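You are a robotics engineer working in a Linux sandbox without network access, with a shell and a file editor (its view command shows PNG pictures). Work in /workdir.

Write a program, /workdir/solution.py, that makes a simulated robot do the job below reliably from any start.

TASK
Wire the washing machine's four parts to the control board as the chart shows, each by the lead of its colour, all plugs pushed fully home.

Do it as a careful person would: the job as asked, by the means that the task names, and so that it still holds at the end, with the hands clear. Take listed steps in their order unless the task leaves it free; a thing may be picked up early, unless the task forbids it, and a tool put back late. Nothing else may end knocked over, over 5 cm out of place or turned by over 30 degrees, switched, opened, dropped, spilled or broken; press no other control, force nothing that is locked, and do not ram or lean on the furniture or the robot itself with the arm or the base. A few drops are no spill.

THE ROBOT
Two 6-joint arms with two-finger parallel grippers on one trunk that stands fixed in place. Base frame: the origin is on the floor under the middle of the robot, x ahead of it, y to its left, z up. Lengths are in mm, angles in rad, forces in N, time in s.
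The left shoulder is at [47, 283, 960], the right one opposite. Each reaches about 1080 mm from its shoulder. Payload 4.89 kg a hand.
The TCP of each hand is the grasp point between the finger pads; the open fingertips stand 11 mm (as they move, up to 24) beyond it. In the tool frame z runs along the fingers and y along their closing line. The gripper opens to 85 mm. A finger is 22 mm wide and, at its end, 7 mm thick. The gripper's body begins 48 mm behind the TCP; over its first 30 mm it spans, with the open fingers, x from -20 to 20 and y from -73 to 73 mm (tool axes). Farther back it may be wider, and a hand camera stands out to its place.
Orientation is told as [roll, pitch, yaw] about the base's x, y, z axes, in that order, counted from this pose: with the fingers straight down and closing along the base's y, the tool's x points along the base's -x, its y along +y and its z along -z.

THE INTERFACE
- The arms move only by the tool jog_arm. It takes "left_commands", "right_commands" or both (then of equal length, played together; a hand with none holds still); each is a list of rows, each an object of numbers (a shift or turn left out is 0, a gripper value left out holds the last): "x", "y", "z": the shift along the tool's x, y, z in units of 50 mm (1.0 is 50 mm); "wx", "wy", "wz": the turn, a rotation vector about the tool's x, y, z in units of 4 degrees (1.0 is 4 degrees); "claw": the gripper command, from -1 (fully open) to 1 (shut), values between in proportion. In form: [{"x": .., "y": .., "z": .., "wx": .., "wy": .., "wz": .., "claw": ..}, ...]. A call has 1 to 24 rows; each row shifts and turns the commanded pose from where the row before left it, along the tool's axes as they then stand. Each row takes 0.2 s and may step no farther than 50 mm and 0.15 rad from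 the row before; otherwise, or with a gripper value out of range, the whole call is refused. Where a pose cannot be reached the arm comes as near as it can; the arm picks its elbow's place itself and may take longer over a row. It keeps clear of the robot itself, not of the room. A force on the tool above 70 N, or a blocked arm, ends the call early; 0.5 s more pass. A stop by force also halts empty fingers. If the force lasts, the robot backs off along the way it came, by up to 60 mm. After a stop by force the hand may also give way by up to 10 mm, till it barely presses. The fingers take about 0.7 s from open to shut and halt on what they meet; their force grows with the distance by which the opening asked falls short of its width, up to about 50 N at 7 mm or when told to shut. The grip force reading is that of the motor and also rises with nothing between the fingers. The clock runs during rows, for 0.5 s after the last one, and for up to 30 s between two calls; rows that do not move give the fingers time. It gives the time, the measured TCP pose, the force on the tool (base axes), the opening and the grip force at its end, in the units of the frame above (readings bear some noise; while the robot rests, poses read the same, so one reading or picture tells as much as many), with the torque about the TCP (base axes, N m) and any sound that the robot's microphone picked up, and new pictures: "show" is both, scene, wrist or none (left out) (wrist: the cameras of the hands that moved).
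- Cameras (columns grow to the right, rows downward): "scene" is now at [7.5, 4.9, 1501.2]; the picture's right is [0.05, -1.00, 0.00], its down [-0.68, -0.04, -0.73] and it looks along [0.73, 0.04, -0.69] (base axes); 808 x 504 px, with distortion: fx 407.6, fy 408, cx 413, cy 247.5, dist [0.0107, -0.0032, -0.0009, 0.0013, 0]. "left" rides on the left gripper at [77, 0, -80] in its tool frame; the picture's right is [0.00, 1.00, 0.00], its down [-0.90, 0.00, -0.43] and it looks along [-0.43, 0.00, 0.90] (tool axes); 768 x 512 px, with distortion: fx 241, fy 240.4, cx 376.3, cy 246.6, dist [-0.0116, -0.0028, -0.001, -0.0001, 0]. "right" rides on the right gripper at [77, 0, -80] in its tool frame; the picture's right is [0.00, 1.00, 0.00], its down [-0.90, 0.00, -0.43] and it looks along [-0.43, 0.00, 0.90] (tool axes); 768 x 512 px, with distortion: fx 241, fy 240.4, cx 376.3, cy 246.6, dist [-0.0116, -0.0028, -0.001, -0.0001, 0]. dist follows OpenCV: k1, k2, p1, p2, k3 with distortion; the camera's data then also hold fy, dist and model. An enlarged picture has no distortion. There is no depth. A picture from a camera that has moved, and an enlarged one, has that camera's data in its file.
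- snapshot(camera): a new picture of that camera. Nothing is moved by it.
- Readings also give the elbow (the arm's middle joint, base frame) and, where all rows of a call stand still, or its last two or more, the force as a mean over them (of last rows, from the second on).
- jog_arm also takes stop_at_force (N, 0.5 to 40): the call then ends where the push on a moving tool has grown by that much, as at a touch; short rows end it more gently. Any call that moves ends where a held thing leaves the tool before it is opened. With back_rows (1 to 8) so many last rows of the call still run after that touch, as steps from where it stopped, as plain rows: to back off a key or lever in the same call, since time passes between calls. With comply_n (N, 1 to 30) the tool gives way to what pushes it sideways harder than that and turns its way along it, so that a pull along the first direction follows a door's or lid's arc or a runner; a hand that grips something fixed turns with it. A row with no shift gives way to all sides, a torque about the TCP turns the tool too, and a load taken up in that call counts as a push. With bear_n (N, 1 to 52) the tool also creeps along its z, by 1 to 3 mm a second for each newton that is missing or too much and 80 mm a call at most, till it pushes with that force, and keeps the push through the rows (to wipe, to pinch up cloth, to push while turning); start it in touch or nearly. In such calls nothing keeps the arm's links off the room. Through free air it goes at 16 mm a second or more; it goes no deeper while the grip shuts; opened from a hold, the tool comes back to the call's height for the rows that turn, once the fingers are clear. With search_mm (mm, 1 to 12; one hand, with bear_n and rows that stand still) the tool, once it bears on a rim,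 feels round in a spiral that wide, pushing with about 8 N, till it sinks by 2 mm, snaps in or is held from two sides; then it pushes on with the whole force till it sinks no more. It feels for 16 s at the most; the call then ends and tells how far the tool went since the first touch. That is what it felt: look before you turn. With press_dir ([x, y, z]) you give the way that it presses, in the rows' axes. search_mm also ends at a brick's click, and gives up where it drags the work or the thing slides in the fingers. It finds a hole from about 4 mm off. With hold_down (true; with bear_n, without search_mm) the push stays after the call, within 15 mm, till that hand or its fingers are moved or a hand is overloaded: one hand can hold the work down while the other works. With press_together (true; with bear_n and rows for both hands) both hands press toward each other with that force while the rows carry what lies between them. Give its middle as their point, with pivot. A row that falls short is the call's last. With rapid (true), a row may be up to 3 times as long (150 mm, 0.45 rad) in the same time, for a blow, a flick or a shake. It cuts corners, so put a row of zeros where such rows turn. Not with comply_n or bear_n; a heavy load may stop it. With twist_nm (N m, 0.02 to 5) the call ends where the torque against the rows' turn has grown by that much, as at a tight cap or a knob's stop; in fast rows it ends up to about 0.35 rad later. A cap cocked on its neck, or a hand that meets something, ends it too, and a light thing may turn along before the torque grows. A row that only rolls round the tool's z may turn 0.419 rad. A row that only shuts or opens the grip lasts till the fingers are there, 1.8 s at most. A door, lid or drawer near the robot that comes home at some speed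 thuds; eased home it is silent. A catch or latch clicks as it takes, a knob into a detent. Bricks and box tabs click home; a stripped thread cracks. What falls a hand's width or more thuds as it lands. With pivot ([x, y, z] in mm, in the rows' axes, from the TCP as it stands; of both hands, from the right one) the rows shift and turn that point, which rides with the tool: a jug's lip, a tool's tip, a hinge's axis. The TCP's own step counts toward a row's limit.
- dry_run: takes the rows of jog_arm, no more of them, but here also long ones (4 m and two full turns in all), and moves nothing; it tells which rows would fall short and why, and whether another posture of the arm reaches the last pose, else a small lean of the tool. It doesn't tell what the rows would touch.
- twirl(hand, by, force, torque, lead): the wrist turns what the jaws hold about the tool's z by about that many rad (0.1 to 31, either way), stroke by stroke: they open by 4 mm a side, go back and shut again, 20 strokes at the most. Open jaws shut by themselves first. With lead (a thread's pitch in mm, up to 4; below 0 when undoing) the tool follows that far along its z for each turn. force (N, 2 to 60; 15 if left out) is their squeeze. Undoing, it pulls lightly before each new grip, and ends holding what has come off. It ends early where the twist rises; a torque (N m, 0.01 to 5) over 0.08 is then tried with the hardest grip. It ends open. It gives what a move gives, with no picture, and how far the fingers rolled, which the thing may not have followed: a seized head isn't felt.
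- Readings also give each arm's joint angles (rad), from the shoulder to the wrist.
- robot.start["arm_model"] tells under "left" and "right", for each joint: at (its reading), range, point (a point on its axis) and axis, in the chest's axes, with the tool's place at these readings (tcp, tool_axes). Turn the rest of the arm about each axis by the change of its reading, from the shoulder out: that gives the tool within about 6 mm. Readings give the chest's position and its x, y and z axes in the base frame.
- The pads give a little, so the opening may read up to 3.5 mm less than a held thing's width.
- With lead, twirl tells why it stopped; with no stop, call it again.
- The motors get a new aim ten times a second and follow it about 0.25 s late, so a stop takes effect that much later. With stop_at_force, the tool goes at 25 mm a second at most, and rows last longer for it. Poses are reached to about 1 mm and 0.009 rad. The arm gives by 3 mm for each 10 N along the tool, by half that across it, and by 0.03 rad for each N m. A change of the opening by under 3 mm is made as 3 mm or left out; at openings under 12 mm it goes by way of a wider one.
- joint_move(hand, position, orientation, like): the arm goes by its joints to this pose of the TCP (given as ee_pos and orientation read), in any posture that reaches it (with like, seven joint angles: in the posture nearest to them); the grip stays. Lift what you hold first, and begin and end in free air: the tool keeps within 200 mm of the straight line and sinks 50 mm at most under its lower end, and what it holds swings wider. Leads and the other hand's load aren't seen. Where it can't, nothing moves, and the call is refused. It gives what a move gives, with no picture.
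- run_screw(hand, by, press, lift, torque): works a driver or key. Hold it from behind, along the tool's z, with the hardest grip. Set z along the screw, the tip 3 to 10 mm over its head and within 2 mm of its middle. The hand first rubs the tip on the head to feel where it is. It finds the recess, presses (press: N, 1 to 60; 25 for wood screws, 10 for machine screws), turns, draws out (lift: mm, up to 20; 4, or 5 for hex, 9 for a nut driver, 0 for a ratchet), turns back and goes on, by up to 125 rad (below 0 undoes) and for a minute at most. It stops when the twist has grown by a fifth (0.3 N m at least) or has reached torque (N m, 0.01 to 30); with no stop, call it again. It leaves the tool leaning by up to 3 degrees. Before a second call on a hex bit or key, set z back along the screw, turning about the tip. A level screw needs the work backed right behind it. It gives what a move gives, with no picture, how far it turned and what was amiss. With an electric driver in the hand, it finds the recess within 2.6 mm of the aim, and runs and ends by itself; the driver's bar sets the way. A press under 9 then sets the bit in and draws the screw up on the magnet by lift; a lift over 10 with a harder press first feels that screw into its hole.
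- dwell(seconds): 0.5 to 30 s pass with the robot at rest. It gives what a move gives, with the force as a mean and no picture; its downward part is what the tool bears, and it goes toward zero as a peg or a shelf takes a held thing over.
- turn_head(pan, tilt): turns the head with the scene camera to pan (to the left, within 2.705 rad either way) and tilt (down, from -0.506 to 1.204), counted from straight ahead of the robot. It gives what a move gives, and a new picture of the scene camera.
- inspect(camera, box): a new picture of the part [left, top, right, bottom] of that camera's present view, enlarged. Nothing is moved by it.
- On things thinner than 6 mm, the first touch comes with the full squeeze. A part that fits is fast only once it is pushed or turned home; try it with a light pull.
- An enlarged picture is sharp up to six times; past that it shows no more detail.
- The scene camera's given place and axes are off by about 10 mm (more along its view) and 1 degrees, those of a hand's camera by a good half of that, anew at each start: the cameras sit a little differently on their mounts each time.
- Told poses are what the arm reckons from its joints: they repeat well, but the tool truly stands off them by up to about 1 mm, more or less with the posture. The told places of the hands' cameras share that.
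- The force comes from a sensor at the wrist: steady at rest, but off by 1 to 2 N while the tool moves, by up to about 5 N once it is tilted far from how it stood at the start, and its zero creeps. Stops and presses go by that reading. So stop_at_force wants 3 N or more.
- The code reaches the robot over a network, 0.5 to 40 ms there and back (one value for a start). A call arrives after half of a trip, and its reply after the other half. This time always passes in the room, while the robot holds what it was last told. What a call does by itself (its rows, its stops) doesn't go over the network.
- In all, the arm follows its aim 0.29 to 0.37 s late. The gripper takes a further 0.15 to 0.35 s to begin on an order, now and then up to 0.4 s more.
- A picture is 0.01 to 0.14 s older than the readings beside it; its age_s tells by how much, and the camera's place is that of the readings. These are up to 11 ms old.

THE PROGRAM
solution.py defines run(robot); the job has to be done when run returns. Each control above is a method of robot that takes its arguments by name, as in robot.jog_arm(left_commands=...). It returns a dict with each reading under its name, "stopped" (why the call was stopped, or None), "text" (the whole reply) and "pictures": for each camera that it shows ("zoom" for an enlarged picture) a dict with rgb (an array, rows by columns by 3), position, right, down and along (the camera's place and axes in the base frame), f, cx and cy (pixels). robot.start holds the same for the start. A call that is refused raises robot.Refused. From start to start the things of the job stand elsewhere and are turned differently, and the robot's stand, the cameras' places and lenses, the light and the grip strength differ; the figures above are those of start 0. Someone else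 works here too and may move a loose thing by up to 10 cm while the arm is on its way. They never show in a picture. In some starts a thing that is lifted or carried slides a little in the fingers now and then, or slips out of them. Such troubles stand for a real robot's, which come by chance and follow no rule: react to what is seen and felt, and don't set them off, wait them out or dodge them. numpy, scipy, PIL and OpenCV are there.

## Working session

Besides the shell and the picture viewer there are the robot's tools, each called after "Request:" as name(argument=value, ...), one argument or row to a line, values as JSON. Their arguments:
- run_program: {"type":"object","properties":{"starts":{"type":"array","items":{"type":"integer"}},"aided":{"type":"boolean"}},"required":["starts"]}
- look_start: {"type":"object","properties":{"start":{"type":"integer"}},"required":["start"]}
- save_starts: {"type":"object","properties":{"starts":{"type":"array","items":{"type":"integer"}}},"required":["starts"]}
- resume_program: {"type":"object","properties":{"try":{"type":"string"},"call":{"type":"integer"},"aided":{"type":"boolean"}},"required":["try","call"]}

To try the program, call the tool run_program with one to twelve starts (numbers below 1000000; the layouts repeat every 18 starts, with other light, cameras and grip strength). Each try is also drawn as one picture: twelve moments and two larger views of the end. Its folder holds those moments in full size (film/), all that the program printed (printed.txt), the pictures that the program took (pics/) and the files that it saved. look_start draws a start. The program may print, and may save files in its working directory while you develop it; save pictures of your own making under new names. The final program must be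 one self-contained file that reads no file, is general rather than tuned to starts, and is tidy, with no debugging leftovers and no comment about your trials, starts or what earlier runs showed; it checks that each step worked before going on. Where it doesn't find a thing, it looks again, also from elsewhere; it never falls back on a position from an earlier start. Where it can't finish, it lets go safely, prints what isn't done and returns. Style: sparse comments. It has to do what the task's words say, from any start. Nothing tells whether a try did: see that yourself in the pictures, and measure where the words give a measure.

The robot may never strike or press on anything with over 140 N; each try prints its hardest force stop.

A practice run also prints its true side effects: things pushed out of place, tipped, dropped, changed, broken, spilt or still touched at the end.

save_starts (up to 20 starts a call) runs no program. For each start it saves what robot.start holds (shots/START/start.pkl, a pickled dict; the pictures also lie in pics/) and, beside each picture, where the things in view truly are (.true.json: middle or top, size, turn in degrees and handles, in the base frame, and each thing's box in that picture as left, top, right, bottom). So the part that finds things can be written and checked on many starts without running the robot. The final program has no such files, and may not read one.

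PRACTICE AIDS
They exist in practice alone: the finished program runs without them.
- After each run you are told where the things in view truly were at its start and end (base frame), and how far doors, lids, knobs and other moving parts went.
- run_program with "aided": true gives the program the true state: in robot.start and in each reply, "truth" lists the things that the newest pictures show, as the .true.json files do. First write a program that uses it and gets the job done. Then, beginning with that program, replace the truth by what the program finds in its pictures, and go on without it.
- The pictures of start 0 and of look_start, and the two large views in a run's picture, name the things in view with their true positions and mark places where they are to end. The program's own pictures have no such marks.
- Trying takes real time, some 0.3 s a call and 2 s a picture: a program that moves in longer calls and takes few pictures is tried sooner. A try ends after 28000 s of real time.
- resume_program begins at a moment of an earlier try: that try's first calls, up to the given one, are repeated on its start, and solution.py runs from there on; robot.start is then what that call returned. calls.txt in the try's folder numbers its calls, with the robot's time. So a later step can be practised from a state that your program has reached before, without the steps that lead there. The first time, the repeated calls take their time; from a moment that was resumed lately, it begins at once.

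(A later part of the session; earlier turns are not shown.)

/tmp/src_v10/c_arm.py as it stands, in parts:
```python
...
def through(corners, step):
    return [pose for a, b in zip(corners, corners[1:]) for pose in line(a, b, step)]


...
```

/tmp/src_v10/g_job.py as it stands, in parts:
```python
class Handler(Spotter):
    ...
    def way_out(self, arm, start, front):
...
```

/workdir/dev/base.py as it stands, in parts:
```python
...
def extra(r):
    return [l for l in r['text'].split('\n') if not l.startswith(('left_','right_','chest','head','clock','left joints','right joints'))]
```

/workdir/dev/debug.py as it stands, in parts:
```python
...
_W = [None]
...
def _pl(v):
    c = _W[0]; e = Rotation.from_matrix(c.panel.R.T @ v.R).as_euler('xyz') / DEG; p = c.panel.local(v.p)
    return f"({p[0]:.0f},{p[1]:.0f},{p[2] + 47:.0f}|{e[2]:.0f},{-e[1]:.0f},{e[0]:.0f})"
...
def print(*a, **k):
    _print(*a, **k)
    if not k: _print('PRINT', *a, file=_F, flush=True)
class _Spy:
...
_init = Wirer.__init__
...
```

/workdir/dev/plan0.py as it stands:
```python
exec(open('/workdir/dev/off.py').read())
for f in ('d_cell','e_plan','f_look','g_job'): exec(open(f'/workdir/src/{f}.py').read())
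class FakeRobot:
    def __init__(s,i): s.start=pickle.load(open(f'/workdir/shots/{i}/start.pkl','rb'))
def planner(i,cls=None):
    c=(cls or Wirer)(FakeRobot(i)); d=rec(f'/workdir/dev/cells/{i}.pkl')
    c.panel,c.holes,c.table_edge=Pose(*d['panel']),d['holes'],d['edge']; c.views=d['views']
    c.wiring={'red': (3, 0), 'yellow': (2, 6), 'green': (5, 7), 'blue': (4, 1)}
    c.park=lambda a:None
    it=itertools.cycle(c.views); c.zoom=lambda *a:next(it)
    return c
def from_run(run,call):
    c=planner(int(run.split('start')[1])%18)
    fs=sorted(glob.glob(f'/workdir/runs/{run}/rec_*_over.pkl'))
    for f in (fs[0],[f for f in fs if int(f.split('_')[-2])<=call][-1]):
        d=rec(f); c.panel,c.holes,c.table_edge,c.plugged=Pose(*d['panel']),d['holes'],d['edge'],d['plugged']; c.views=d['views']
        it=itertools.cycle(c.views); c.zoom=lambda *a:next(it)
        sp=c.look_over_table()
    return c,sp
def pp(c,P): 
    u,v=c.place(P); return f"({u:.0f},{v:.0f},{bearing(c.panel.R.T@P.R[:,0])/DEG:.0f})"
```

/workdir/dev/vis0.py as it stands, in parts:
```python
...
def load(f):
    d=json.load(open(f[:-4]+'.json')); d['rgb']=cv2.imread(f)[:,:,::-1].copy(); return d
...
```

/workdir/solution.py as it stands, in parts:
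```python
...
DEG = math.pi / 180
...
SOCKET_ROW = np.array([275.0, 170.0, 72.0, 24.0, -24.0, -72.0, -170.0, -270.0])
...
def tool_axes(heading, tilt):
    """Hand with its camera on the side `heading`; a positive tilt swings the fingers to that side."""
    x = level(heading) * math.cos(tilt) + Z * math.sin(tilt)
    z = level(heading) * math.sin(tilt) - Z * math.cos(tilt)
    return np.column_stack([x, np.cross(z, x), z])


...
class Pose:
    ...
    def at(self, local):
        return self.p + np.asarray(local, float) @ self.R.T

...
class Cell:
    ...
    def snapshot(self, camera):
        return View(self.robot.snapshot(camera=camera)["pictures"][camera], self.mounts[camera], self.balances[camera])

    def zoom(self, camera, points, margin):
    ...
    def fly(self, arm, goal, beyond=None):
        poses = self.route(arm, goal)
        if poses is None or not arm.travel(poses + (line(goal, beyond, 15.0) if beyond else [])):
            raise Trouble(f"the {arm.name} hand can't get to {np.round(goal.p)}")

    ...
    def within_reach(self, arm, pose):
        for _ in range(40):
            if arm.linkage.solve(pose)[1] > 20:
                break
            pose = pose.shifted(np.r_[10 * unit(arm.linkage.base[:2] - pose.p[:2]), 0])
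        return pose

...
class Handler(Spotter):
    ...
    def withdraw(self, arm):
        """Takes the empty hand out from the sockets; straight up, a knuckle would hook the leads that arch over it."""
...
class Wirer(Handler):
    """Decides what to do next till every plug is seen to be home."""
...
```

View /workdir/runs/034_start110/film.png

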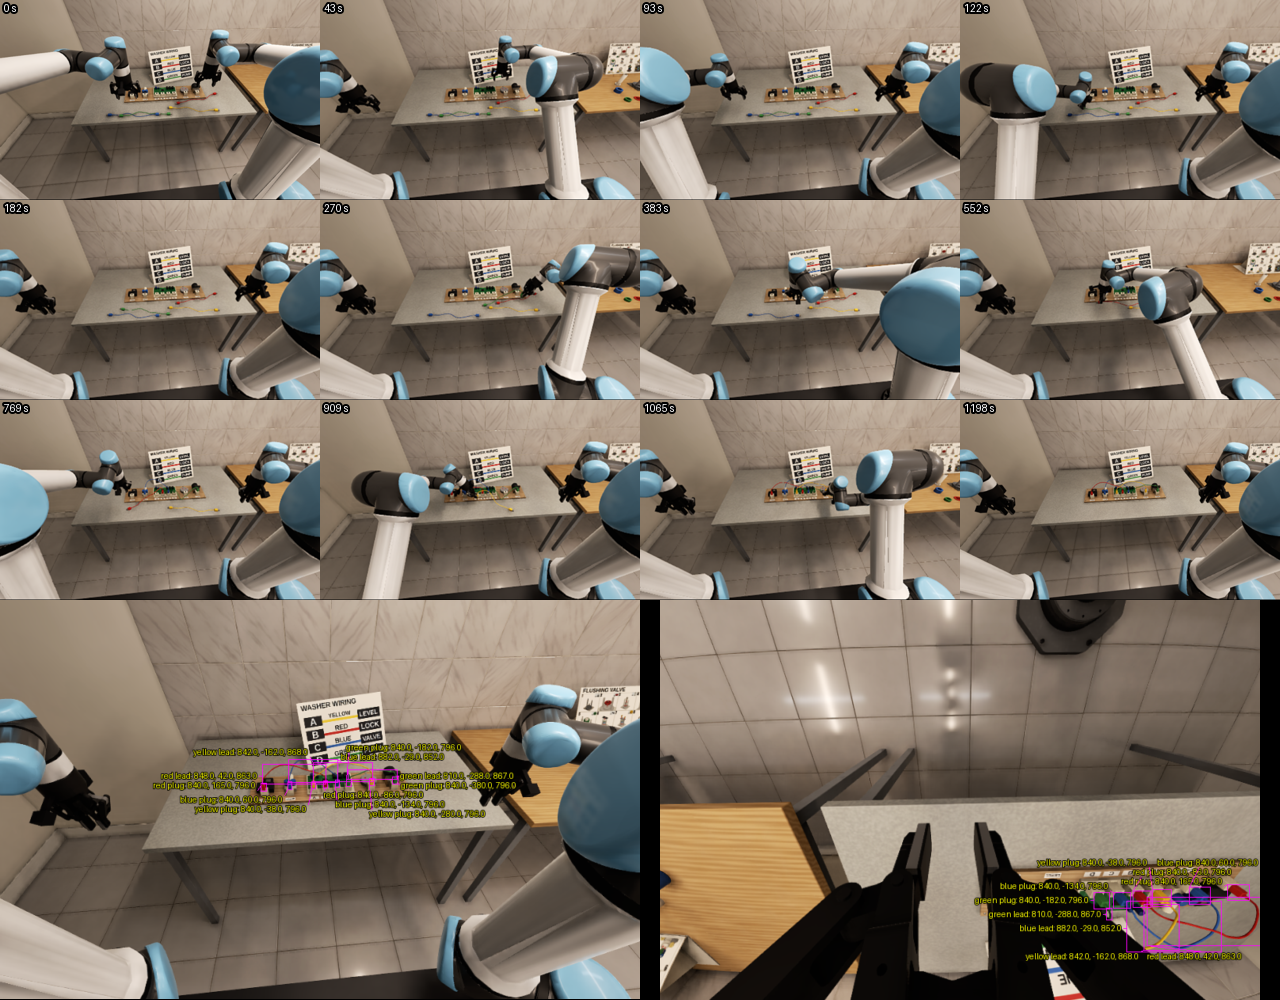

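View /workdir/runs/034_start119/film.png

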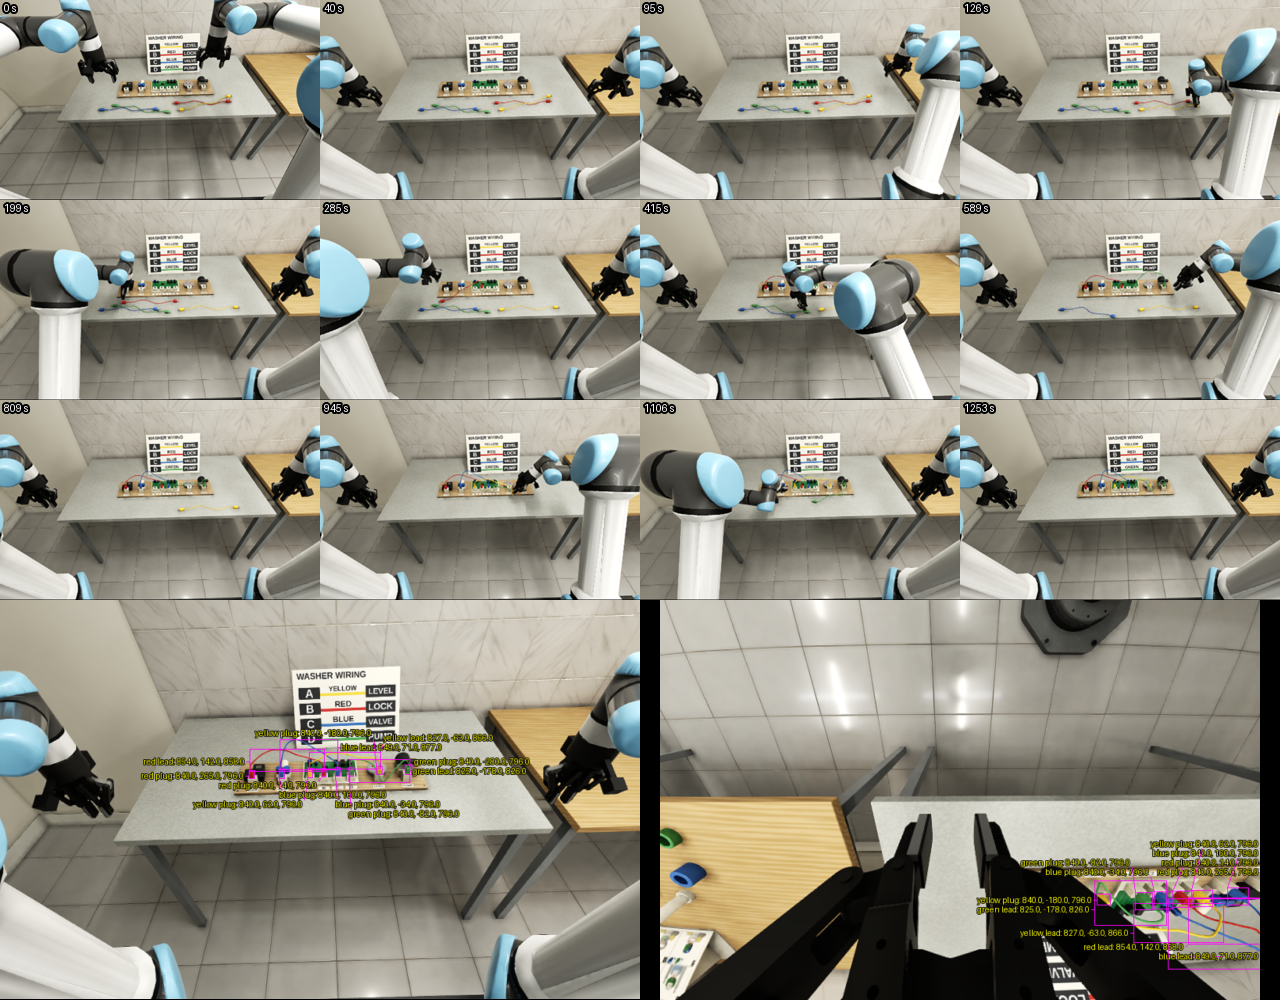

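```bash
cd /workdir && awk '{print $4,$5,$6,$7,$8,$9,$10}' runs/034_start110/calls.txt | sort | uniq -c; awk '{printf "%s:%s:%s ", $1,$2,substr($4,1,4)}' runs/034_start119/calls.txt | fold -w 220; echo; cat dev/mkresume.py; ls runs/034_start119/pics | tr '\n' ' ' | sed 's/[0-9]*_[a-z]*.json //g'
```

```text
    120 inspect      
    356 jog_arm      
     12 snapshot      
1:3.2:jog_ 2:6.7:jog_ 3:6.7:insp 4:11.9:jog_ 5:12.0:snap 6:16.8:jog_ 7:16.8:snap 8:20.1:jog_ 9:20.1:snap 10:25.5:jog_ 11:25.5:snap 12:30.4:jog_ 13:30.4:snap 14:35.0:jog_ 15:35.1:snap 16:35.6:insp 17:35.7:insp 18:40.2:jog
_ 19:44.7:jog_ 20:44.8:snap 21:51.3:jog_ 22:51.3:snap 23:55.5:jog_ 24:55.5:snap 25:61.0:jog_ 26:61.0:snap 27:66.2:jog_ 28:66.2:snap 29:71.4:jog_ 30:71.4:snap 31:72.4:insp 32:72.4:insp 33:76.8:jog_ 34:76.8:insp 35:77.2:in
sp 36:77.3:insp 37:81.2:insp 38:81.3:insp 39:94.5:jog_ 40:94.5:insp 41:97.7:jog_ 42:97.8:insp 43:100.3:jog_ 44:100.3:insp 45:105.6:jog_ 46:110.9:jog_ 47:111.0:insp 48:113.0:jog_ 49:115.2:jog_ 50:116.5:jog_ 51:125.9:jog_ 
52:127.8:jog_ 53:129.1:jog_ 54:131.2:jog_ 55:135.3:jog_ 56:135.4:insp 57:135.4:insp 58:145.3:jog_ 59:145.3:insp 60:148.5:jog_ 61:148.5:insp 62:151.1:jog_ 63:151.1:insp 64:158.1:jog_ 65:160.2:jog_ 66:165.7:jog_ 67:167.1:j
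og_ 68:167.1:insp 69:169.1:jog_ 70:171.2:jog_ 71:172.7:jog_ 72:188.2:jog_ 73:193.6:jog_ 74:195.3:jog_ 75:196.8:jog_ 76:198.9:jog_ 77:203.4:jog_ 78:203.5:insp 79:203.5:insp 80:208.3:jog_ 81:208.3:insp 82:211.4:jog_ 83:211
.5:insp 84:214.0:jog_ 85:214.1:insp 86:217.1:jog_ 87:222.4:jog_ 88:222.4:insp 89:224.2:jog_ 90:226.3:jog_ 91:227.6:jog_ 92:240.1:jog_ 93:241.7:jog_ 94:241.8:insp 95:244.1:jog_ 96:247.8:jog_ 97:250.5:jog_ 98:252.2:jog_ 99
:253.5:jog_ 100:254.8:jog_ 101:258.1:jog_ 102:269.6:jog_ 103:270.6:jog_ 104:275.3:jog_ 105:275.3:insp 106:275.4:insp 107:279.1:jog_ 108:279.1:insp 109:282.3:jog_ 110:282.3:insp 111:284.9:jog_ 112:284.9:insp 113:287.9:jog
_ 114:293.4:jog_ 115:294.3:jog_ 116:294.4:insp 117:296.1:jog_ 118:298.2:jog_ 119:299.5:jog_ 120:306.6:jog_ 121:307.9:jog_ 122:307.9:insp 123:310.2:jog_ 124:313.9:jog_ 125:316.9:jog_ 126:318.6:jog_ 127:319.9:jog_ 128:321.
2:jog_ 129:324.5:jog_ 130:336.1:jog_ 131:337.0:jog_ 132:341.3:jog_ 133:341.3:insp 134:341.4:insp 135:351.5:jog_ 136:351.5:insp 137:354.7:jog_ 138:354.7:insp 139:357.2:jog_ 140:357.3:insp 141:361.2:jog_ 142:366.5:jog_ 143
:366.5:insp 144:368.5:jog_ 145:370.6:jog_ 146:372.1:jog_ 147:380.8:jog_ 148:382.7:jog_ 149:384.0:jog_ 150:386.1:jog_ 151:390.8:jog_ 152:390.9:insp 153:390.9:insp 154:399.9:jog_ 155:399.9:insp 156:403.1:jog_ 157:403.1:ins
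p 158:405.6:jog_ 159:405.7:insp 160:410.3:jog_ 161:415.4:jog_ 162:415.5:insp 163:417.4:jog_ 164:419.5:jog_ 165:421.4:jog_ 166:437.1:jog_ 167:443.2:jog_ 168:445.2:jog_ 169:446.5:jog_ 170:448.6:jog_ 171:453.5:jog_ 172:453.
5:insp 173:453.6:insp 174:458.5:jog_ 175:458.6:insp 176:461.7:jog_ 177:461.7:insp 178:464.3:jog_ 179:464.3:insp 180:470.6:jog_ 181:471.5:jog_ 182:477.2:jog_ 183:478.9:jog_ 184:478.9:insp 185:480.6:jog_ 186:482.7:jog_ 187
:484.2:jog_ 188:494.8:jog_ 189:496.4:jog_ 190:496.4:insp 191:498.7:jog_ 192:502.4:jog_ 193:505.1:jog_ 194:506.8:jog_ 195:508.1:jog_ 196:509.8:jog_ 197:513.1:jog_ 198:524.2:jog_ 199:529.4:jog_ 200:529.4:insp 201:529.4:ins
p 202:533.4:jog_ 203:533.4:insp 204:536.5:jog_ 205:536.6:insp 206:539.1:jog_ 207:539.1:insp 208:542.0:jog_ 209:547.6:jog_ 210:547.6:insp 211:549.7:jog_ 212:551.8:jog_ 213:553.1:jog_ 214:560.1:jog_ 215:561.6:jog_ 216:561.
7:insp 217:563.8:jog_ 218:567.7:jog_ 219:570.4:jog_ 220:572.1:jog_ 221:573.4:jog_ 222:574.7:jog_ 223:578.0:jog_ 224:589.4:jog_ 225:590.4:jog_ 226:594.7:jog_ 227:594.7:insp 228:594.8:insp 229:603.2:jog_ 230:603.2:insp 231
:606.4:jog_ 232:606.4:insp 233:609.0:jog_ 234:609.0:insp 235:613.2:jog_ 236:618.0:jog_ 237:618.0:insp 238:619.8:jog_ 239:621.9:jog_ 240:623.4:jog_ 241:637.9:jog_ 242:639.0:jog_ 243:640.9:jog_ 244:642.2:jog_ 245:644.4:jog
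_ 246:649.9:jog_ 247:651.0:jog_ 248:651.0:insp 249:651.1:insp 250:656.2:jog_ 251:656.2:insp 252:659.4:jog_ 253:659.4:insp 254:661.9:jog_ 255:662.0:insp 256:665.5:jog_ 257:671.0:jog_ 258:671.9:jog_ 259:672.0:insp 260:673.
6:jog_ 261:675.7:jog_ 262:677.2:jog_ 263:687.9:jog_ 264:689.5:jog_ 265:689.5:insp 266:691.8:jog_ 267:695.5:jog_ 268:698.2:jog_ 269:700.0:jog_ 270:701.3:jog_ 271:702.6:jog_ 272:705.9:jog_ 273:717.3:jog_ 274:718.2:jog_ 275
:722.8:jog_ 276:722.8:insp 277:722.9:insp 278:726.5:jog_ 279:726.6:insp 280:729.7:jog_ 281:729.8:insp 282:732.3:jog_ 283:732.3:insp 284:735.3:jog_ 285:740.8:jog_ 286:740.9:insp 287:742.7:jog_ 288:744.8:jog_ 289:746.1:jog
_ 290:753.5:jog_ 291:754.8:jog_ 292:754.8:insp 293:757.1:jog_ 294:760.8:jog_ 295:763.5:jog_ 296:765.2:jog_ 297:766.6:jog_ 298:768.3:jog_ 299:771.6:jog_ 300:783.1:jog_ 301:784.0:jog_ 302:788.4:jog_ 303:788.4:insp 304:788.
4:insp 305:794.6:jog_ 306:794.7:insp 307:797.8:jog_ 308:797.9:insp 309:800.4:jog_ 310:800.4:insp 311:807.2:jog_ 312:808.8:jog_ 313:814.3:jog_ 314:816.0:jog_ 315:816.1:insp 316:818.1:jog_ 317:820.2:jog_ 318:821.5:jog_ 319
:835.7:jog_ 320:837.2:jog_ 321:839.2:jog_ 322:840.5:jog_ 323:842.6:jog_ 324:847.5:jog_ 325:847.5:insp 326:847.6:insp 327:852.2:jog_ 328:852.2:insp 329:855.4:jog_ 330:855.4:insp 331:858.0:jog_ 332:858.0:insp 333:860.8:jog
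_ 334:866.3:jog_ 335:867.4:jog_ 336:867.5:insp 337:869.1:jog_ 338:871.2:jog_ 339:872.7:jog_ 340:880.1:jog_ 341:881.2:jog_ 342:881.3:insp 343:883.6:jog_ 344:887.3:jog_ 345:890.0:jog_ 346:891.8:jog_ 347:893.1:jog_ 348:894.
4:jog_ 349:897.7:jog_ 350:909.2:jog_ 351:910.1:jog_ 352:914.6:jog_ 353:914.7:insp 354:914.7:insp 355:918.4:jog_ 356:918.4:insp 357:921.6:jog_ 358:921.6:insp 359:924.2:jog_ 360:924.2:insp 361:927.7:jog_ 362:932.8:jog_ 363
:932.8:insp 364:934.8:jog_ 365:936.9:jog_ 366:938.2:jog_ 367:945.2:jog_ 368:946.7:jog_ 369:946.7:insp 370:948.9:jog_ 371:952.6:jog_ 372:955.4:jog_ 373:957.1:jog_ 374:958.4:jog_ 375:960.1:jog_ 376:963.4:jog_ 377:967.9:jog
_ 378:969.4:jog_ 379:971.0:jog_ 380:972.6:jog_ 381:974.7:jog_ 382:976.7:jog_ 383:979.6:jog_ 384:981.5:jog_ 385:983.4:jog_ 386:985.1:jog_ 387:986.6:jog_ 388:988.0:jog_ 389:989.1:jog_ 390:990.3:jog_ 391:991.5:jog_ 392:992.
6:jog_ 393:993.8:jog_ 394:995.0:jog_ 395:996.2:jog_ 396:997.6:jog_ 397:998.8:jog_ 398:1000.0:jog_ 399:1003.7:jog_ 400:1008.0:jog_ 401:1008.1:insp 402:1012.2:jog_ 403:1012.2:insp 404:1016.5:jog_ 405:1016.5:insp 406:1020.6
:jog_ 407:1020.6:insp 408:1026.8:jog_ 409:1032.2:jog_ 410:1032.2:insp 411:1036.2:jog_ 412:1036.2:insp 413:1040.3:jog_ 414:1040.3:insp 415:1044.5:jog_ 416:1044.5:insp 417:1048.5:jog_ 418:1048.5:insp 419:1052.7:jog_ 420:10
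52.7:insp 421:1054.6:jog_ 422:1058.3:jog_ 423:1059.4:jog_ 424:1061.5:jog_ 425:1062.8:jog_ 426:1064.5:jog_ 427:1066.2:jog_ 428:1067.6:jog_ 429:1068.9:jog_ 430:1071.6:jog_ 431:1072.9:jog_ 432:1075.2:jog_ 433:1076.9:jog_ 43
4:1078.2:jog_ 435:1079.9:jog_ 436:1083.2:jog_ 437:1093.4:jog_ 438:1097.0:jog_ 439:1101.3:jog_ 440:1101.3:insp 441:1105.6:jog_ 442:1105.6:insp 443:1109.9:jog_ 444:1109.9:insp 445:1114.0:jog_ 446:1114.0:insp 447:1120.2:jog
_ 448:1125.6:jog_ 449:1125.6:insp 450:1130.2:jog_ 451:1130.3:insp 452:1134.4:jog_ 453:1134.5:insp 454:1139.4:jog_ 455:1139.5:insp 456:1139.5:insp 457:1144.0:jog_ 458:1144.1:insp 459:1147.2:jog_ 460:1147.2:insp 461:1149.8
:jog_ 462:1149.8:insp 463:1152.8:jog_ 464:1158.3:jog_ 465:1159.8:jog_ 466:1159.9:insp 467:1161.8:jog_ 468:1163.9:jog_ 469:1165.2:jog_ 470:1172.3:jog_ 471:1175.2:jog_ 472:1175.3:insp 473:1177.5:jog_ 474:1181.2:jog_ 475:11
83.9:jog_ 476:1185.7:jog_ 477:1187.0:jog_ 478:1188.1:jog_ 479:1191.4:jog_ 480:1201.9:jog_ 481:1206.5:jog_ 482:1210.8:jog_ 483:1210.8:insp 484:1215.1:jog_ 485:1215.1:insp 486:1219.4:jog_ 487:1219.4:insp 488:1223.5:jog_ 48
9:1223.5:insp 490:1229.7:jog_ 491:1235.1:jog_ 492:1235.1:insp 493:1239.3:jog_ 494:1239.3:insp 495:1243.6:jog_ 496:1243.7:insp 497:1247.9:jog_ 498:1248.0:insp 499:1253.0:jog_ 
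# python3 dev/mkresume.py RUN CALL [extra.py]: solution.py that goes on from that moment with the run's knowledge
import os,base64,zlib
exec(open('/workdir/dev/plan0.py').read())
run,call=sys.argv[1],int(sys.argv[2]); n=int(run.split('start')[1])
base=os.environ.get('BASE',run)
c,_=from_run(base,10000 if base!=run else call)
st=pickle.load(open(f'/workdir/shots/{n if os.path.exists(f"/workdir/shots/{n}") else n%18}/start.pkl','rb'))
for k,p in st['pictures'].items():
    j=json.load(open(f'/workdir/runs/{base}/pics/000_{k}.json'))
    st['pictures'][k]={**j,'rgb':p['rgb'].shape}
def plain(v): return v.tolist() if isinstance(v,np.ndarray) else {k:plain(x) for k,x in v.items()} if isinstance(v,dict) else v
mounts,bal={},{}
def note(name,v):
    m=v.told.inverse()@v.pose; mounts[name]=np.r_[m.p,rotvec_of(m.R)]; bal[name]=v.balance
note('scene',c.views[0])
for f in sorted(glob.glob(f'/workdir/runs/{base}/rec_*_held.pkl')):
    d=rec(f); note(d['arm'],d['view'])
plugged=eval(os.environ['PLUGGED']) if 'PLUGGED' in os.environ else c.plugged
S=dict(start=plain(st),mounts=plain(mounts),bal=plain(bal),panel=(c.panel.p.tolist(),c.panel.R.tolist()),holes=c.holes.tolist(),edge=float(c.table_edge),
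       plugged=plugged,wiring=c.wiring,call=call,fixtures={k:cv2.imencode('.png',m)[1].tobytes() for k,m in c.fixtures.items()})
blob=base64.b64encode(zlib.compress(repr(S).encode())).decode()
code=''.join(open(f).read() for f in sorted(glob.glob('/workdir/src/*.py')))+open('/workdir/dev/debug.py').read()+f'''
import base64,zlib
def _init3(self, robot):
    S=eval(zlib.decompress(base64.b64decode({blob!r})))
    for p in S['start']['pictures'].values(): p['rgb']=np.zeros(p['rgb'],np.uint8)
    spy=_Spy(robot); spy.start=S['start']; spy.n=S['call']; _init(self,spy); _W[0]=self
    for a in self.arms: a.reply=robot.start if 'left_ee_pos' in robot.start else robot.dwell(seconds=0.5); a.aim=a.pose
    self.mounts.update({{k:np.array(v) for k,v in S['mounts'].items()}}); self.balances.update({{k:np.array(v) for k,v in S['bal'].items()}})
    self.panel,self.holes,self.table_edge,self.plugged,self.wiring=Pose(*S['panel']),np.array(S['holes']),S['edge'],S['plugged'],S['wiring']
    self.fixtures={{k:cv2.imdecode(np.frombuffer(b,np.uint8),0) for k,b in S['fixtures'].items()}}
Wirer.__init__=_init3
'''+''.join(open(f).read() for f in sys.argv[3:])
open('/workdir/solution.py','w').write(code); print(plugged,list(mounts))
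000_left.png 000_right.png 000_scene.png 004_zoom.png 007_left.png 009_left.png 012_left.png 015_left.png 017_left.png 020_left.png 021_zoom.png 022_zoom.png 026_right.png 029_right.png 031_right.png 034_right.png 037_right.png 040_right.png 041_zoom.png 042_zoom.png 045_zoom.png 046_zoom.png 047_zoom.png 048_zoom.png 049_zoom.png 052_zoom.png 054_zoom.png 057_zoom.png 061_zoom.png 073_zoom.png 074_zoom.png 077_zoom.png 079_zoom.png 081_zoom.png 088_zoom.png 100_zoom.png 101_zoom.png 103_zoom.png 106_zoom.png 108_zoom.png 111_zoom.png 119_zoom.png 132_zoom.png 133_zoom.png 135_zoom.png 137_zoom.png 140_zoom.png 144_zoom.png 151_zoom.png 163_zoom.png 164_zoom.png 167_zoom.png 169_zoom.png 171_zoom.png 174_zoom.png 185_zoom.png 186_zoom.png 188_zoom.png 190_zoom.png 192_zoom.png 196_zoom.png 207_zoom.png 208_zoom.png 210_zoom.png 212_zoom.png 214_zoom.png 220_zoom.png 227_zoom.png 238_zoom.png 239_zoom.png 241_zoom.png 243_zoom.png 245_zoom.png 248_zoom.png 255_zoom.png 267_zoom.png 268_zoom.png 270_zoom.png 272_zoom.png 274_zoom.png 277_zoom.png 289_zoom.png 290_zoom.png 293_zoom.png 295_zoom.png 297_zoom.png 301_zoom.png 307_zoom.png 319_zoom.png 320_zoom.png 322_zoom.png 325_zoom.png 327_zoom.png 330_zoom.png 336_zoom.png 348_zoom.png 349_zoom.png 351_zoom.png 353_zoom.png 355_zoom.png 361_zoom.png 371_zoom.png 372_zoom.png 375_zoom.png 377_zoom.png 379_zoom.png 383_zoom.png 389_zoom.png 401_zoom.png 402_zoom.png 404_zoom.png 406_zoom.png 408_zoom.png 411_zoom.png 418_zoom.png 451_zoom.png 453_zoom.png 455_zoom.png 457_zoom.png 460_zoom.png 462_zoom.png 464_zoom.png 466_zoom.png 469_zoom.png 471_zoom.png 491_zoom.png 494_zoom.png 496_zoom.png 498_zoom.png 501_zoom.png 503_zoom.png 505_zoom.png 507_zoom.png 508_zoom.png 510_zoom.png 512_zoom.png 514_zoom.png 518_zoom.png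 525_zoom.png 536_zoom.png 538_zoom.png 540_zoom.png 542_zoom.png 546_zoom.png 548_zoom.png 550_zoom.png 552_zoom.png 
```

```bash
cd /workdir && awk '{printf "%s:%d%s ", $1,$2,substr($4,1,1)}' runs/034_start110/calls.txt | fold -w 220 | tail -n +8; echo; cat dev/plan0.py | head -60; cat runs/034_start119/pics/418_zoom.json; ls shots | tr '\n' ' '
```

```text
:461j 190:461i 191:463j 192:465j 193:466j 194:473j 195:475j 196:475i 197:477j 198:481j 199:483j 200:485j 201:486j 202:487j 203:491j 204:502j 205:503j 206:507j 207:507i 208:507i 209:516j 210:516i 211:519j 212:519i 213:521
j 214:521i 215:526j 216:531j 217:531i 218:533j 219:535j 220:536j 221:552j 222:562j 223:563j 224:565j 225:567j 226:572j 227:574j 228:574i 229:574i 230:579j 231:579i 232:582j 233:582i 234:584j 235:584i 236:587j 237:592j 23
8:593j 239:593i 240:595j 241:597j 242:598j 243:609j 244:610j 245:610i 246:612j 247:616j 248:619j 249:620j 250:621j 251:623j 252:626j 253:631j 254:633j 255:634j 256:636j 257:637j 258:639j 259:641j 260:646j 261:647j 262:65
3j 263:653i 264:658j 265:664j 266:664i 267:667j 268:667i 269:671j 270:671i 271:676j 272:676i 273:678j 274:682j 275:683j 276:685j 277:686j 278:688j 279:690j 280:691j 281:693j 282:695j 283:697j 284:700j 285:702j 286:703j 2
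87:705j 288:708j 289:719j 290:723j 291:728j 292:728i 293:734j 294:739j 295:739i 296:743j 297:743i 298:747j 299:747i 300:751j 301:751i 302:756j 303:756i 304:756i 305:760j 306:760i 307:763j 308:763i 309:765j 310:765i 311:7
69j 312:774j 313:774i 314:776j 315:778j 316:779j 317:787j 318:788j 319:788i 320:790j 321:794j 322:796j 323:798j 324:799j 325:800j 326:803j 327:815j 328:816j 329:820j 330:820i 331:820i 332:826j 333:826i 334:829j 335:829i 
336:832j 337:832i 338:836j 339:842j 340:842j 341:842i 342:844j 343:846j 344:848j 345:861j 346:863j 347:864j 348:866j 349:872j 350:872i 351:872i 352:877j 353:877i 354:880j 355:880i 356:882j 357:882i 358:886j 359:891j 360:
892j 361:892i 362:894j 363:896j 364:897j 365:905j 366:906j 367:906i 368:909j 369:912j 370:915j 371:923j 372:925j 373:927j 374:928j 375:929j 376:932j 377:933j 378:935j 379:936j 380:938j 381:941j 382:952j 383:954j 384:959j
 385:959i 386:959i 387:962j 388:962i 389:965j 390:965i 391:968j 392:968i 393:970j 394:976j 395:976i 396:978j 397:980j 398:981j 399:988j 400:989j 401:989i 402:992j 403:995j 404:998j 405:1000j 406:1001j 407:1002j 408:1005j
 409:1011j 410:1012j 411:1014j 412:1015j 413:1017j 414:1019j 415:1022j 416:1024j 417:1025j 418:1029j 419:1033j 420:1033i 421:1038j 422:1038i 423:1043j 424:1049j 425:1049i 426:1053j 427:1053i 428:1057j 429:1057i 430:1061j
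 431:1061i 432:1065j 433:1065i 434:1069j 435:1069i 436:1071j 437:1075j 438:1076j 439:1078j 440:1080j 441:1081j 442:1083j 443:1084j 444:1086j 445:1089j 446:1090j 447:1092j 448:1094j 449:1095j 450:1097j 451:1100j 452:1110j
 453:1111j 454:1115j 455:1116j 456:1118j 457:1119j 458:1121j 459:1123j 460:1124j 461:1126j 462:1129j 463:1130j 464:1132j 465:1134j 466:1135j 467:1136j 468:1140j 469:1150j 470:1153j 471:1158j 472:1158i 473:1162j 474:1162i
 475:1168j 476:1173j 477:1173i 478:1177j 479:1177i 480:1181j 481:1181i 482:1185j 483:1185i 484:1189j 485:1189i 486:1193j 487:1193i 488:1198j 
exec(open('/workdir/dev/off.py').read())
for f in ('d_cell','e_plan','f_look','g_job'): exec(open(f'/workdir/src/{f}.py').read())
class FakeRobot:
    def __init__(s,i): s.start=pickle.load(open(f'/workdir/shots/{i}/start.pkl','rb'))
def planner(i,cls=None):
    c=(cls or Wirer)(FakeRobot(i)); d=rec(f'/workdir/dev/cells/{i}.pkl')
    c.panel,c.holes,c.table_edge=Pose(*d['panel']),d['holes'],d['edge']; c.views=d['views']
    c.wiring={'red': (3, 0), 'yellow': (2, 6), 'green': (5, 7), 'blue': (4, 1)}
    c.park=lambda a:None
    it=itertools.cycle(c.views); c.zoom=lambda *a:next(it)
    return c
def from_run(run,call):
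    c=planner(int(run.split('start')[1])%18)
    fs=sorted(glob.glob(f'/workdir/runs/{run}/rec_*_over.pkl'))
    for f in (fs[0],[f for f in fs if int(f.split('_')[-2])<=call][-1]):
        d=rec(f); c.panel,c.holes,c.table_edge,c.plugged=Pose(*d['panel']),d['holes'],d['edge'],d['plugged']; c.views=d['views']
        it=itertools.cycle(c.views); c.zoom=lambda *a:next(it)
        sp=c.look_over_table()
    return c,sp
def pp(c,P): 
    u,v=c.place(P); return f"({u:.0f},{v:.0f},{bearing(c.panel.R.T@P.R[:,0])/DEG:.0f})"
{"position": [745.6, -310.1, 842.9], "right": [-1.0, 0.0009, 0.0028], "down": [0.003, 0.3529, 0.9357], "along": [-0.0003, 0.9357, -0.3529], "f": 1056.1, "cx": 394.2, "cy": 68.5, "age_s": 0.028}0 1 10 11 12 13 14 15 16 17 2 20 22 26 3 4 43 5 6 7 8 9 
```

Request:
save_starts(
  starts=[110,119],
)

```text
shots/110: start.pkl, pics/000_scene.true.json, pics/000_right.true.json, pics/000_left.true.json
shots/119: start.pkl, pics/000_scene.true.json, pics/000_right.true.json, pics/000_left.true.json
```

```bash
cd /workdir && cat > dev/mkres2.py <<'EOF'
# python3 dev/mkres2.py START X Y PLUGGED CALL [extra.py]: resume of a final-build run, with a nominal panel
import sys,pickle,base64,zlib,glob,numpy as np
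n,x,y,plugged,call=int(sys.argv[1]),float(sys.argv[2]),float(sys.argv[3]),eval(sys.argv[4]),int(sys.argv[5])
st=pickle.load(open(f'/workdir/shots/{n}/start.pkl','rb'))
for k,p in st['pictures'].items(): p['rgb']=p['rgb'].shape
def plain(v): return v.tolist() if isinstance(v,np.ndarray) else {k:plain(x) for k,x in v.items()} if isinstance(v,dict) else v
W={'red': (3, 0), 'yellow': (2, 6), 'green': (5, 7), 'blue': (4, 1)}
S=dict(start=plain(st),plugged={k:c for c,ks in W.items() for k in ks if k in plugged},wiring=W,call=call)
blob=base64.b64encode(zlib.compress(repr(S).encode())).decode()
code=''.join(open(f).read() for f in sorted(glob.glob('/workdir/src/*.py')))+open('/workdir/dev/debug.py').read()+f'''
import base64,zlib
def _init3(self, robot):
    S=eval(zlib.decompress(base64.b64decode({blob!r})))
    for p in S['start']['pictures'].values(): p['rgb']=np.zeros(p['rgb'],np.uint8)
    spy=_Spy(robot); spy.start=S['start']; spy.n=S['call']; _init(self,spy); _W[0]=self
    for a in self.arms: a.reply=robot.start if 'left_ee_pos' in robot.start else robot.dwell(seconds=0.5); a.aim=a.pose
    self.panel=Pose([{x},{y},786.3],np.eye(3)); self.holes=self.panel.at(np.outer(SOCKET_ROW,Y))
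    self.table_edge,self.plugged,self.wiring=610-{x},S['plugged'],S['wiring']
Wirer.__init__=_init3
'''+''.join(open(f).read() for f in sys.argv[6:])
open('/workdir/solution.py','w').write(code)
EOF
cat > /tmp/probe.py <<'EOF'

def run(robot):
    c = Wirer(robot); arm, other = c.arms[1], c.arms[0]
    def shots(tag):
        p = arm.pose
        print(tag, _pl(p), 'z', p.R[:, 2].round(2).tolist(), 'F', arm.reply['right_wrist_force'], 'T', arm.reply['right_torque'], arm.reply['stopped'])
        cv2.imwrite(f'{tag}_l.png', c.zoom('left', p.at([0, 0, -30]), 110).rgb[..., ::-1])
        cv2.imwrite(f'{tag}_r.png', c.snapshot('right').rgb[..., ::-1])
    eye = arm.pose.p + np.array([-110, 250, 170])
    pose = Pose(eye, tool_axes(110 * DEG, -30 * DEG))
    c.fly(other, c.within_reach(other, pose))
    shots('s0')
    tr = arm.travel; k = [0]
    def travel(*a, **kw):
        r = tr(*a, **kw); k[0] += 1; shots(f's{k[0]}'); return r
    arm.travel = travel
    c.withdraw(arm)
EOF
python3 dev/mkres2.py 119 839.3 -9.8 "range(8)" 376 /tmp/probe.py
```

```text
(no output)
```

Request:
resume_program(
  try="034_start119",
  call=376,
)

```text
start 119: the program ran to its end; ended at 982 s after 21 calls; force stops 0; side effects: green washer lead is still touched; picture: runs/036_start119/film.png
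truly, at the start (base frame, mm): red lead middle [723.0, -253.0, 743.0]; red plug middle [723.0, -78.0, 747.0], turned 1.0 degrees; red plug middle [724.0, -427.0, 747.0], turned -178.0 degrees; blue lead middle [682.0, 233.0, 744.0]; blue plug middle [682.0, 409.0, 747.0], turned -1.0 degrees; blue plug middle [673.0, 56.0, 748.0], turned 172.0 degrees; yellow lead middle [713.0, -277.0, 744.0]; yellow plug middle [662.0, -105.0, 747.0], turned 9.0 degrees; yellow plug middle [772.0, -445.0, 747.0], turned -166.0 degrees; green lead middle [681.0, 156.0, 743.0]; green plug middle [715.0, 329.0, 747.0], turned -11.0 degrees; green plug middle [647.0, -16.0, 747.0], turned 170.0 degrees
truly, at the end (base frame, mm): red lead middle [854.0, 142.0, 858.0]; red plug middle [840.0, 265.0, 796.0], turned 0.0 degrees; red plug middle [840.0, 14.0, 796.0], turned 180.0 degrees; blue lead middle [848.0, 71.0, 878.0]; blue plug middle [840.0, 160.0, 796.0], turned 0.0 degrees; blue plug middle [840.0, -34.0, 796.0], turned 180.0 degrees; yellow lead middle [825.0, -64.0, 864.0]; yellow plug middle [840.0, 62.0, 796.0], turned 0.0 degrees; yellow plug middle [840.0, -180.0, 796.0], turned -179.0 degrees; green lead middle [781.0, -190.0, 800.0]; green plug middle [839.0, -83.0, 796.0], turned 0.0 degrees; green plug middle [839.0, -280.0, 796.0], turned -180.0 degrees; wiring chart middle [1158.0, -86.0, 873.0], turned -89.0 degrees
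s0 (-29,-204,92|-89,-44,-179) z [0.0, 0.69, -0.72] F [1.2, 0.7, 2.5] T [-0.28, 0.1, 0.16] None
s1 (-78,-205,53|-89,-44,-179) z [0.01, 0.69, -0.72] F [4.7, 0.4, 4.8] T [-0.28, 0.09, 0.12] stopped in row 10 (right hand): the force on the tool changed by as much as was asked; the commanded pose now lies on the row's line, as far along as the tool got
s2 (-83,-205,54|-89,-44,-179) z [0.01, 0.69, -0.72] F [6.0, 0.8, 4.6] T [-0.34, 0.04, 0.1] stopped in row 3 (right hand): the force on the tool changed by as much as was asked; the commanded pose now lies on the row's line, as far along as the tool got
s3 (-83,-206,47|-88,-44,-178) z [0.01, 0.69, -0.72] F [6.5, 0.7, 6.2] T [-0.43, 0.06, 0.13] stopped in row 3 (right hand): the force on the tool changed by as much as was asked; the commanded pose now lies on the row's line, as far along as the tool got
s4 (-88,-207,51|-88,-44,-178) z [0.02, 0.69, -0.72] F [7.0, 0.7, 4.9] T [-0.32, 0.01, 0.1] stopped in row 3 (right hand): the force on the tool changed by as much as was asked; the commanded pose now lies on the row's line, as far along as the tool got
s5 (-105,-207,54|-87,-44,-177) z [0.02, 0.69, -0.72] F [2.8, -0.4, 3.0] T [-0.22, 0.01, 0.09] stopped in row 4 (right hand): the force on the tool changed by as much as was asked; the commanded pose now lies on the row's line, as far along as the tool got
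s6 (-115,-207,52|-86,-44,-175) z [0.05, 0.7, -0.72] F [10.6, 1.5, 7.0] T [-0.31, -0.06, 0.08] stopped in row 5 (right hand): the force on the tool changed by as much as was asked; the commanded pose now lies on the row's line, as far along as the tool got
```

```bash
cd /workdir && ls runs/036_start119 && cat dev/mont.py && cp /tmp/final_v10.py /tmp/final_v10_keep.py && R=runs/036_start119 && python3 dev/mont.py /tmp/m.png 3 520 $R/s0_l.png $R/s1_l.png $R/s6_l.png $R/s0_r.png $R/s1_r.png $R/s6_r.png
```

```text
calls.txt
film
film.png
pics
printed.txt
s0_l.png
s0_r.png
s1_l.png
s1_r.png
s2_l.png
s2_r.png
s3_l.png
s3_r.png
s4_l.png
s4_r.png
s5_l.png
s5_r.png
s6_l.png
s6_r.png
solution.py
trace.txt
import sys,cv2,numpy as np
out,cols,w=sys.argv[1],int(sys.argv[2]),int(sys.argv[3])
ims=[]
for f in sys.argv[4:]:
    im=cv2.imread(f); h=int(w*2/3)
    s=min(w/im.shape[1],h/im.shape[0])
    im=cv2.resize(im,None,fx=s,fy=s,interpolation=cv2.INTER_AREA)
    c=np.zeros((h,w,3),np.uint8); c[:im.shape[0],:im.shape[1]]=im[:h,:w]
    cv2.putText(c,f.split('/')[-1][:-4],(3,14),0,0.5,(255,0,255),1)
    ims.append(c)
while len(ims)%cols: ims.append(np.zeros_like(ims[0]))
cv2.imwrite(out,np.vstack([np.hstack(ims[i:i+cols]) for i in range(0,len(ims),cols)]))
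```

View /tmp/m.png

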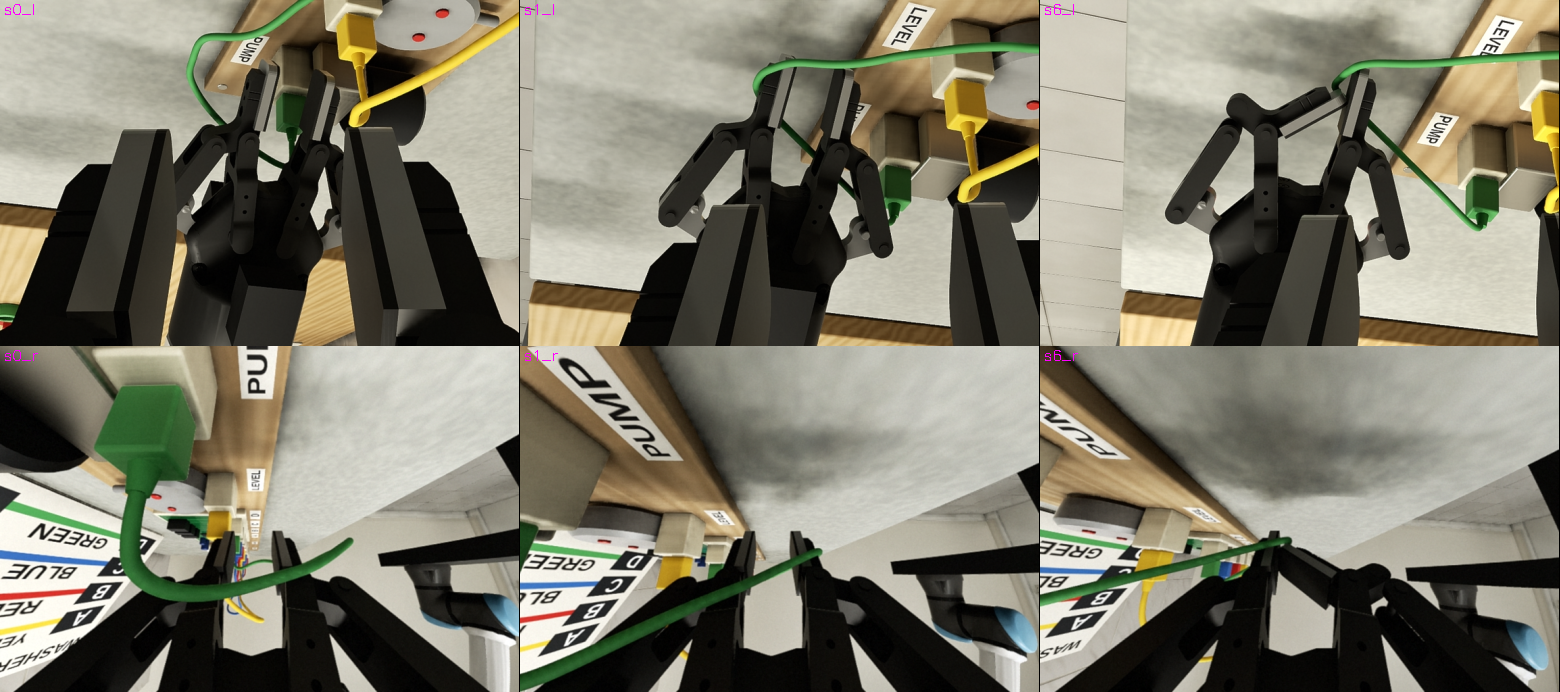

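```bash
cd /workdir && cp /tmp/final_v10.py solution.py && cat > dev/snags.py <<'EOF'
import sys,re,glob
tot=0
for R in sys.argv[1:]:
    try: L=open(R+'/trace.txt').read().split('\n')
    except OSError: continue
    for i,l in enumerate(L):
        if ' push_home ' in l:
            tot+=1; j=i-1; st=[]
            while j>0 and re.match(r'\s+\[\d+\]  \[',L[j]): st.append(L[j]); j-=1
            st=[s for s in st[::-1] if 'stopped' in s]
            if st:
                print(R[5:],l[:50])
                for s in st: print('    ',s.strip().split(' stopped')[0])
print(tot)
EOF
python3 dev/snags.py runs/02[5-9]* runs/03[0-3]*
```

```text
027_start36 [270 693s] push_home  -> 5 snap True
     [267]  [823.8   6.9 828.7] F [ 4.5  3.5 -0.8] o 27.2
     [268]  [823.5   6.8 828.8] F [ 5.6  2.7 -0.9] o 27.6
027_start36 [346 891s] push_home  -> 3 snap True
     [344]  [826.6  30.5 829.8] F [ 0.2 -0.7 -0.1] o 26.8
027_start39 [196 530s] push_home  -> 3 snap True
     [193]  [881.7  26.8 829.4] F [ 6.8 -4.5  0.2] o 27.1
     [194]  [878.2  27.1 829.5] F [ 4.5 -3.1  0.6] o 27.1
027_start40 [304 791s] push_home  -> 4 snap True
     [301]  [822.6 -70.7 828.3] F [ 5.4 -1.7 -0.4] o 27.6
     [302]  [819.8 -70.4 828.1] F [ 7.2 -1.4 -0.6] o 27.9
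027_start40 [351 904s] push_home  -> 3 snap True
     [349]  [826.4 -23.  831.8] F [ 0.1 -0.2 -1.5] o 26.7
027_start44 [143 379s] push_home  -> 3 snap True
     [140]  [829.4 -21.5 830.2] F [-0.5 -0.1 -0.5] o 26.9
     [141]  [823.8 -21.  829.9] F [-0.5  0.2  0.4] o 26.9
027_start44 [221 590s] push_home  -> 5 snap True
     [218]  [830.1 -45.8 830. ] F [ 3.8  1.5 -0.3] o 26.9
     [219]  [822.2 -44.8 830.6] F [6.4 3.5 0.2] o 27.2
027_start51 [260 686s] push_home  -> 5 snap True
     [255]  [822.  -45.5 828.9] F [ 5.1  1.8 -2.3] o 27.6
     [256]  [821. -46. 829.] F [ 5.7  2.1 -2.3] o 27.6
     [257]  [818.9 -46.4 834.7] F [-1.1  1.5  0. ] o 26.7
     [258]  [819.4 -45.4 832. ] F [-1.1  1.2  0.8] o 26.7
031_start21 [197 519s] push_home  -> 3 snap True
     [194]  [883.3  25.8 828.1] F [5.1 0.1 0.4] o 27.4
     [195]  [880.4  25.6 829.3] F [4.5 0.2 0.9] o 27.4
031_start25 [218 595s] push_home  -> 5 snap True
     [214]  [821.5 -46.  829.3] F [ 4.1 -0.6 -2.7] o 27.6
     [215]  [820.2 -46.1 829.2] F [ 4.4 -0.5 -2.5] o 27.6
     [216]  [818.6 -47.2 834.5] F [-2.7 -1.2 -1.2] o 26.8
031_start27 [274 728s] push_home  -> 5 snap True
     [268]  [823.5 -46.2 827.2] F [ 6.3  1.9 -0.9] o 27.5
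     [269]  [822.8 -46.  826.9] F [ 7.8  1.  -0.5] o 27.5
     [270]  [821.7 -46.9 833.1] F [ 2.8  0.  -1.7] o 26.7
     [271]  [821.5 -47.7 834.9] F [ 3.2 -0.5 -4.3] o 26.7
     [272]  [821.2 -47.4 836.5] F [ 3.7 -0.9 -7. ] o 27.3
031_start31 [142 378s] push_home  -> 3 snap True
     [139]  [820.5 -24.6 830.8] F [ 3.6 -0.3  0.2] o 27.5
     [140]  [817.5 -24.  830.4] F [-0.8  0.8  1.7] o 26.9
031_start31 [223 598s] push_home  -> 5 snap True
     [218]  [821.7 -45.6 832.2] F [4.  0.8 1.1] o 27.5
     [219]  [819.8 -45.4 831.2] F [6.  0.  2.7] o 27.5
     [220]  [818.9 -47.  838. ] F [-0.2 -0.4  3.7] o 26.9
     [221]  [818.6 -47.2 835.6] F [ 0.  -0.1  5.6] o 26.9
031_start49 [220 587s] push_home  -> 5 snap True
     [217]  [822.2 -43.6 832.6] F [4.3 1.8 1.6] o 27.2
     [218]  [820.5 -43.4 832.7] F [5.3 0.8 1.5] o 27.5
031_start52 [140 368s] push_home  -> 4 snap True
     [137]  [822.2  30.6 828.1] F [5.3 0.6 3.6] o 27.4
     [138]  [820.9  30.8 827.7] F [6.2 1.6 2.7] o 27.7
031_start53 [172 442s] push_home  -> 5 snap True
     [170]  [816.8 -46.7 832.8] F [ 1.1 -1.1  1.8] o 26.7
031_start53 [327 848s] push_home  -> 3 snap True
     [325]  [806.5 -20.6 831.5] F [1.  0.1 2.7] o 27.3
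031_start54 [158 418s] push_home  -> 4 snap True
     [155]  [821.5 -19.  828.7] F [ 7.3  1.3 -2.6] o 27.2
     [156]  [820.2 -19.4 828.3] F [ 8.   1.4 -1.1] o 27.6
033_start79 [292 713s] push_home  -> 5 snap True
     [290]  [819.9 -47.8 829.2] F [ 5.5 -0.1 -1. ] o 27.2
319
```

```bash
cd /workdir && cat > /tmp/probe.py <<'EOF'

def run(robot):
    c = Wirer(robot); arm = min(c.arms, key=lambda a: a.pose.p[2]); other = c.arms[arm.side > 0]
    def shots(tag):
        p = arm.pose
        print(tag, _pl(p), 'z', p.R[:, 2].round(2).tolist(), 'F', arm.reply[arm.name + '_wrist_force'], 'T', arm.reply[arm.name + '_torque'], bool(arm.reply['stopped']))
        cv2.imwrite(f'{tag}_l.png', c.zoom(other.name, p.at([0, 0, -30]), 110).rgb[..., ::-1])
        cv2.imwrite(f'{tag}_r.png', c.snapshot(arm.name).rgb[..., ::-1])
    eye = arm.pose.p + np.array([-110, other.side * 250, 170])
    c.fly(other, c.within_reach(other, Pose(eye, tool_axes(other.side * 110 * DEG, -30 * DEG))))
    shots('s0')
    arm.travel(through([arm.aim] + c.way_out(arm, arm.aim, -135), 15.0), stop_at_force=6)
    shots('s1')
EOF
python3 dev/mkres2.py 110 839.3 -109.8 "range(8)" 408 /tmp/probe.py
```

```text
(no output)
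```

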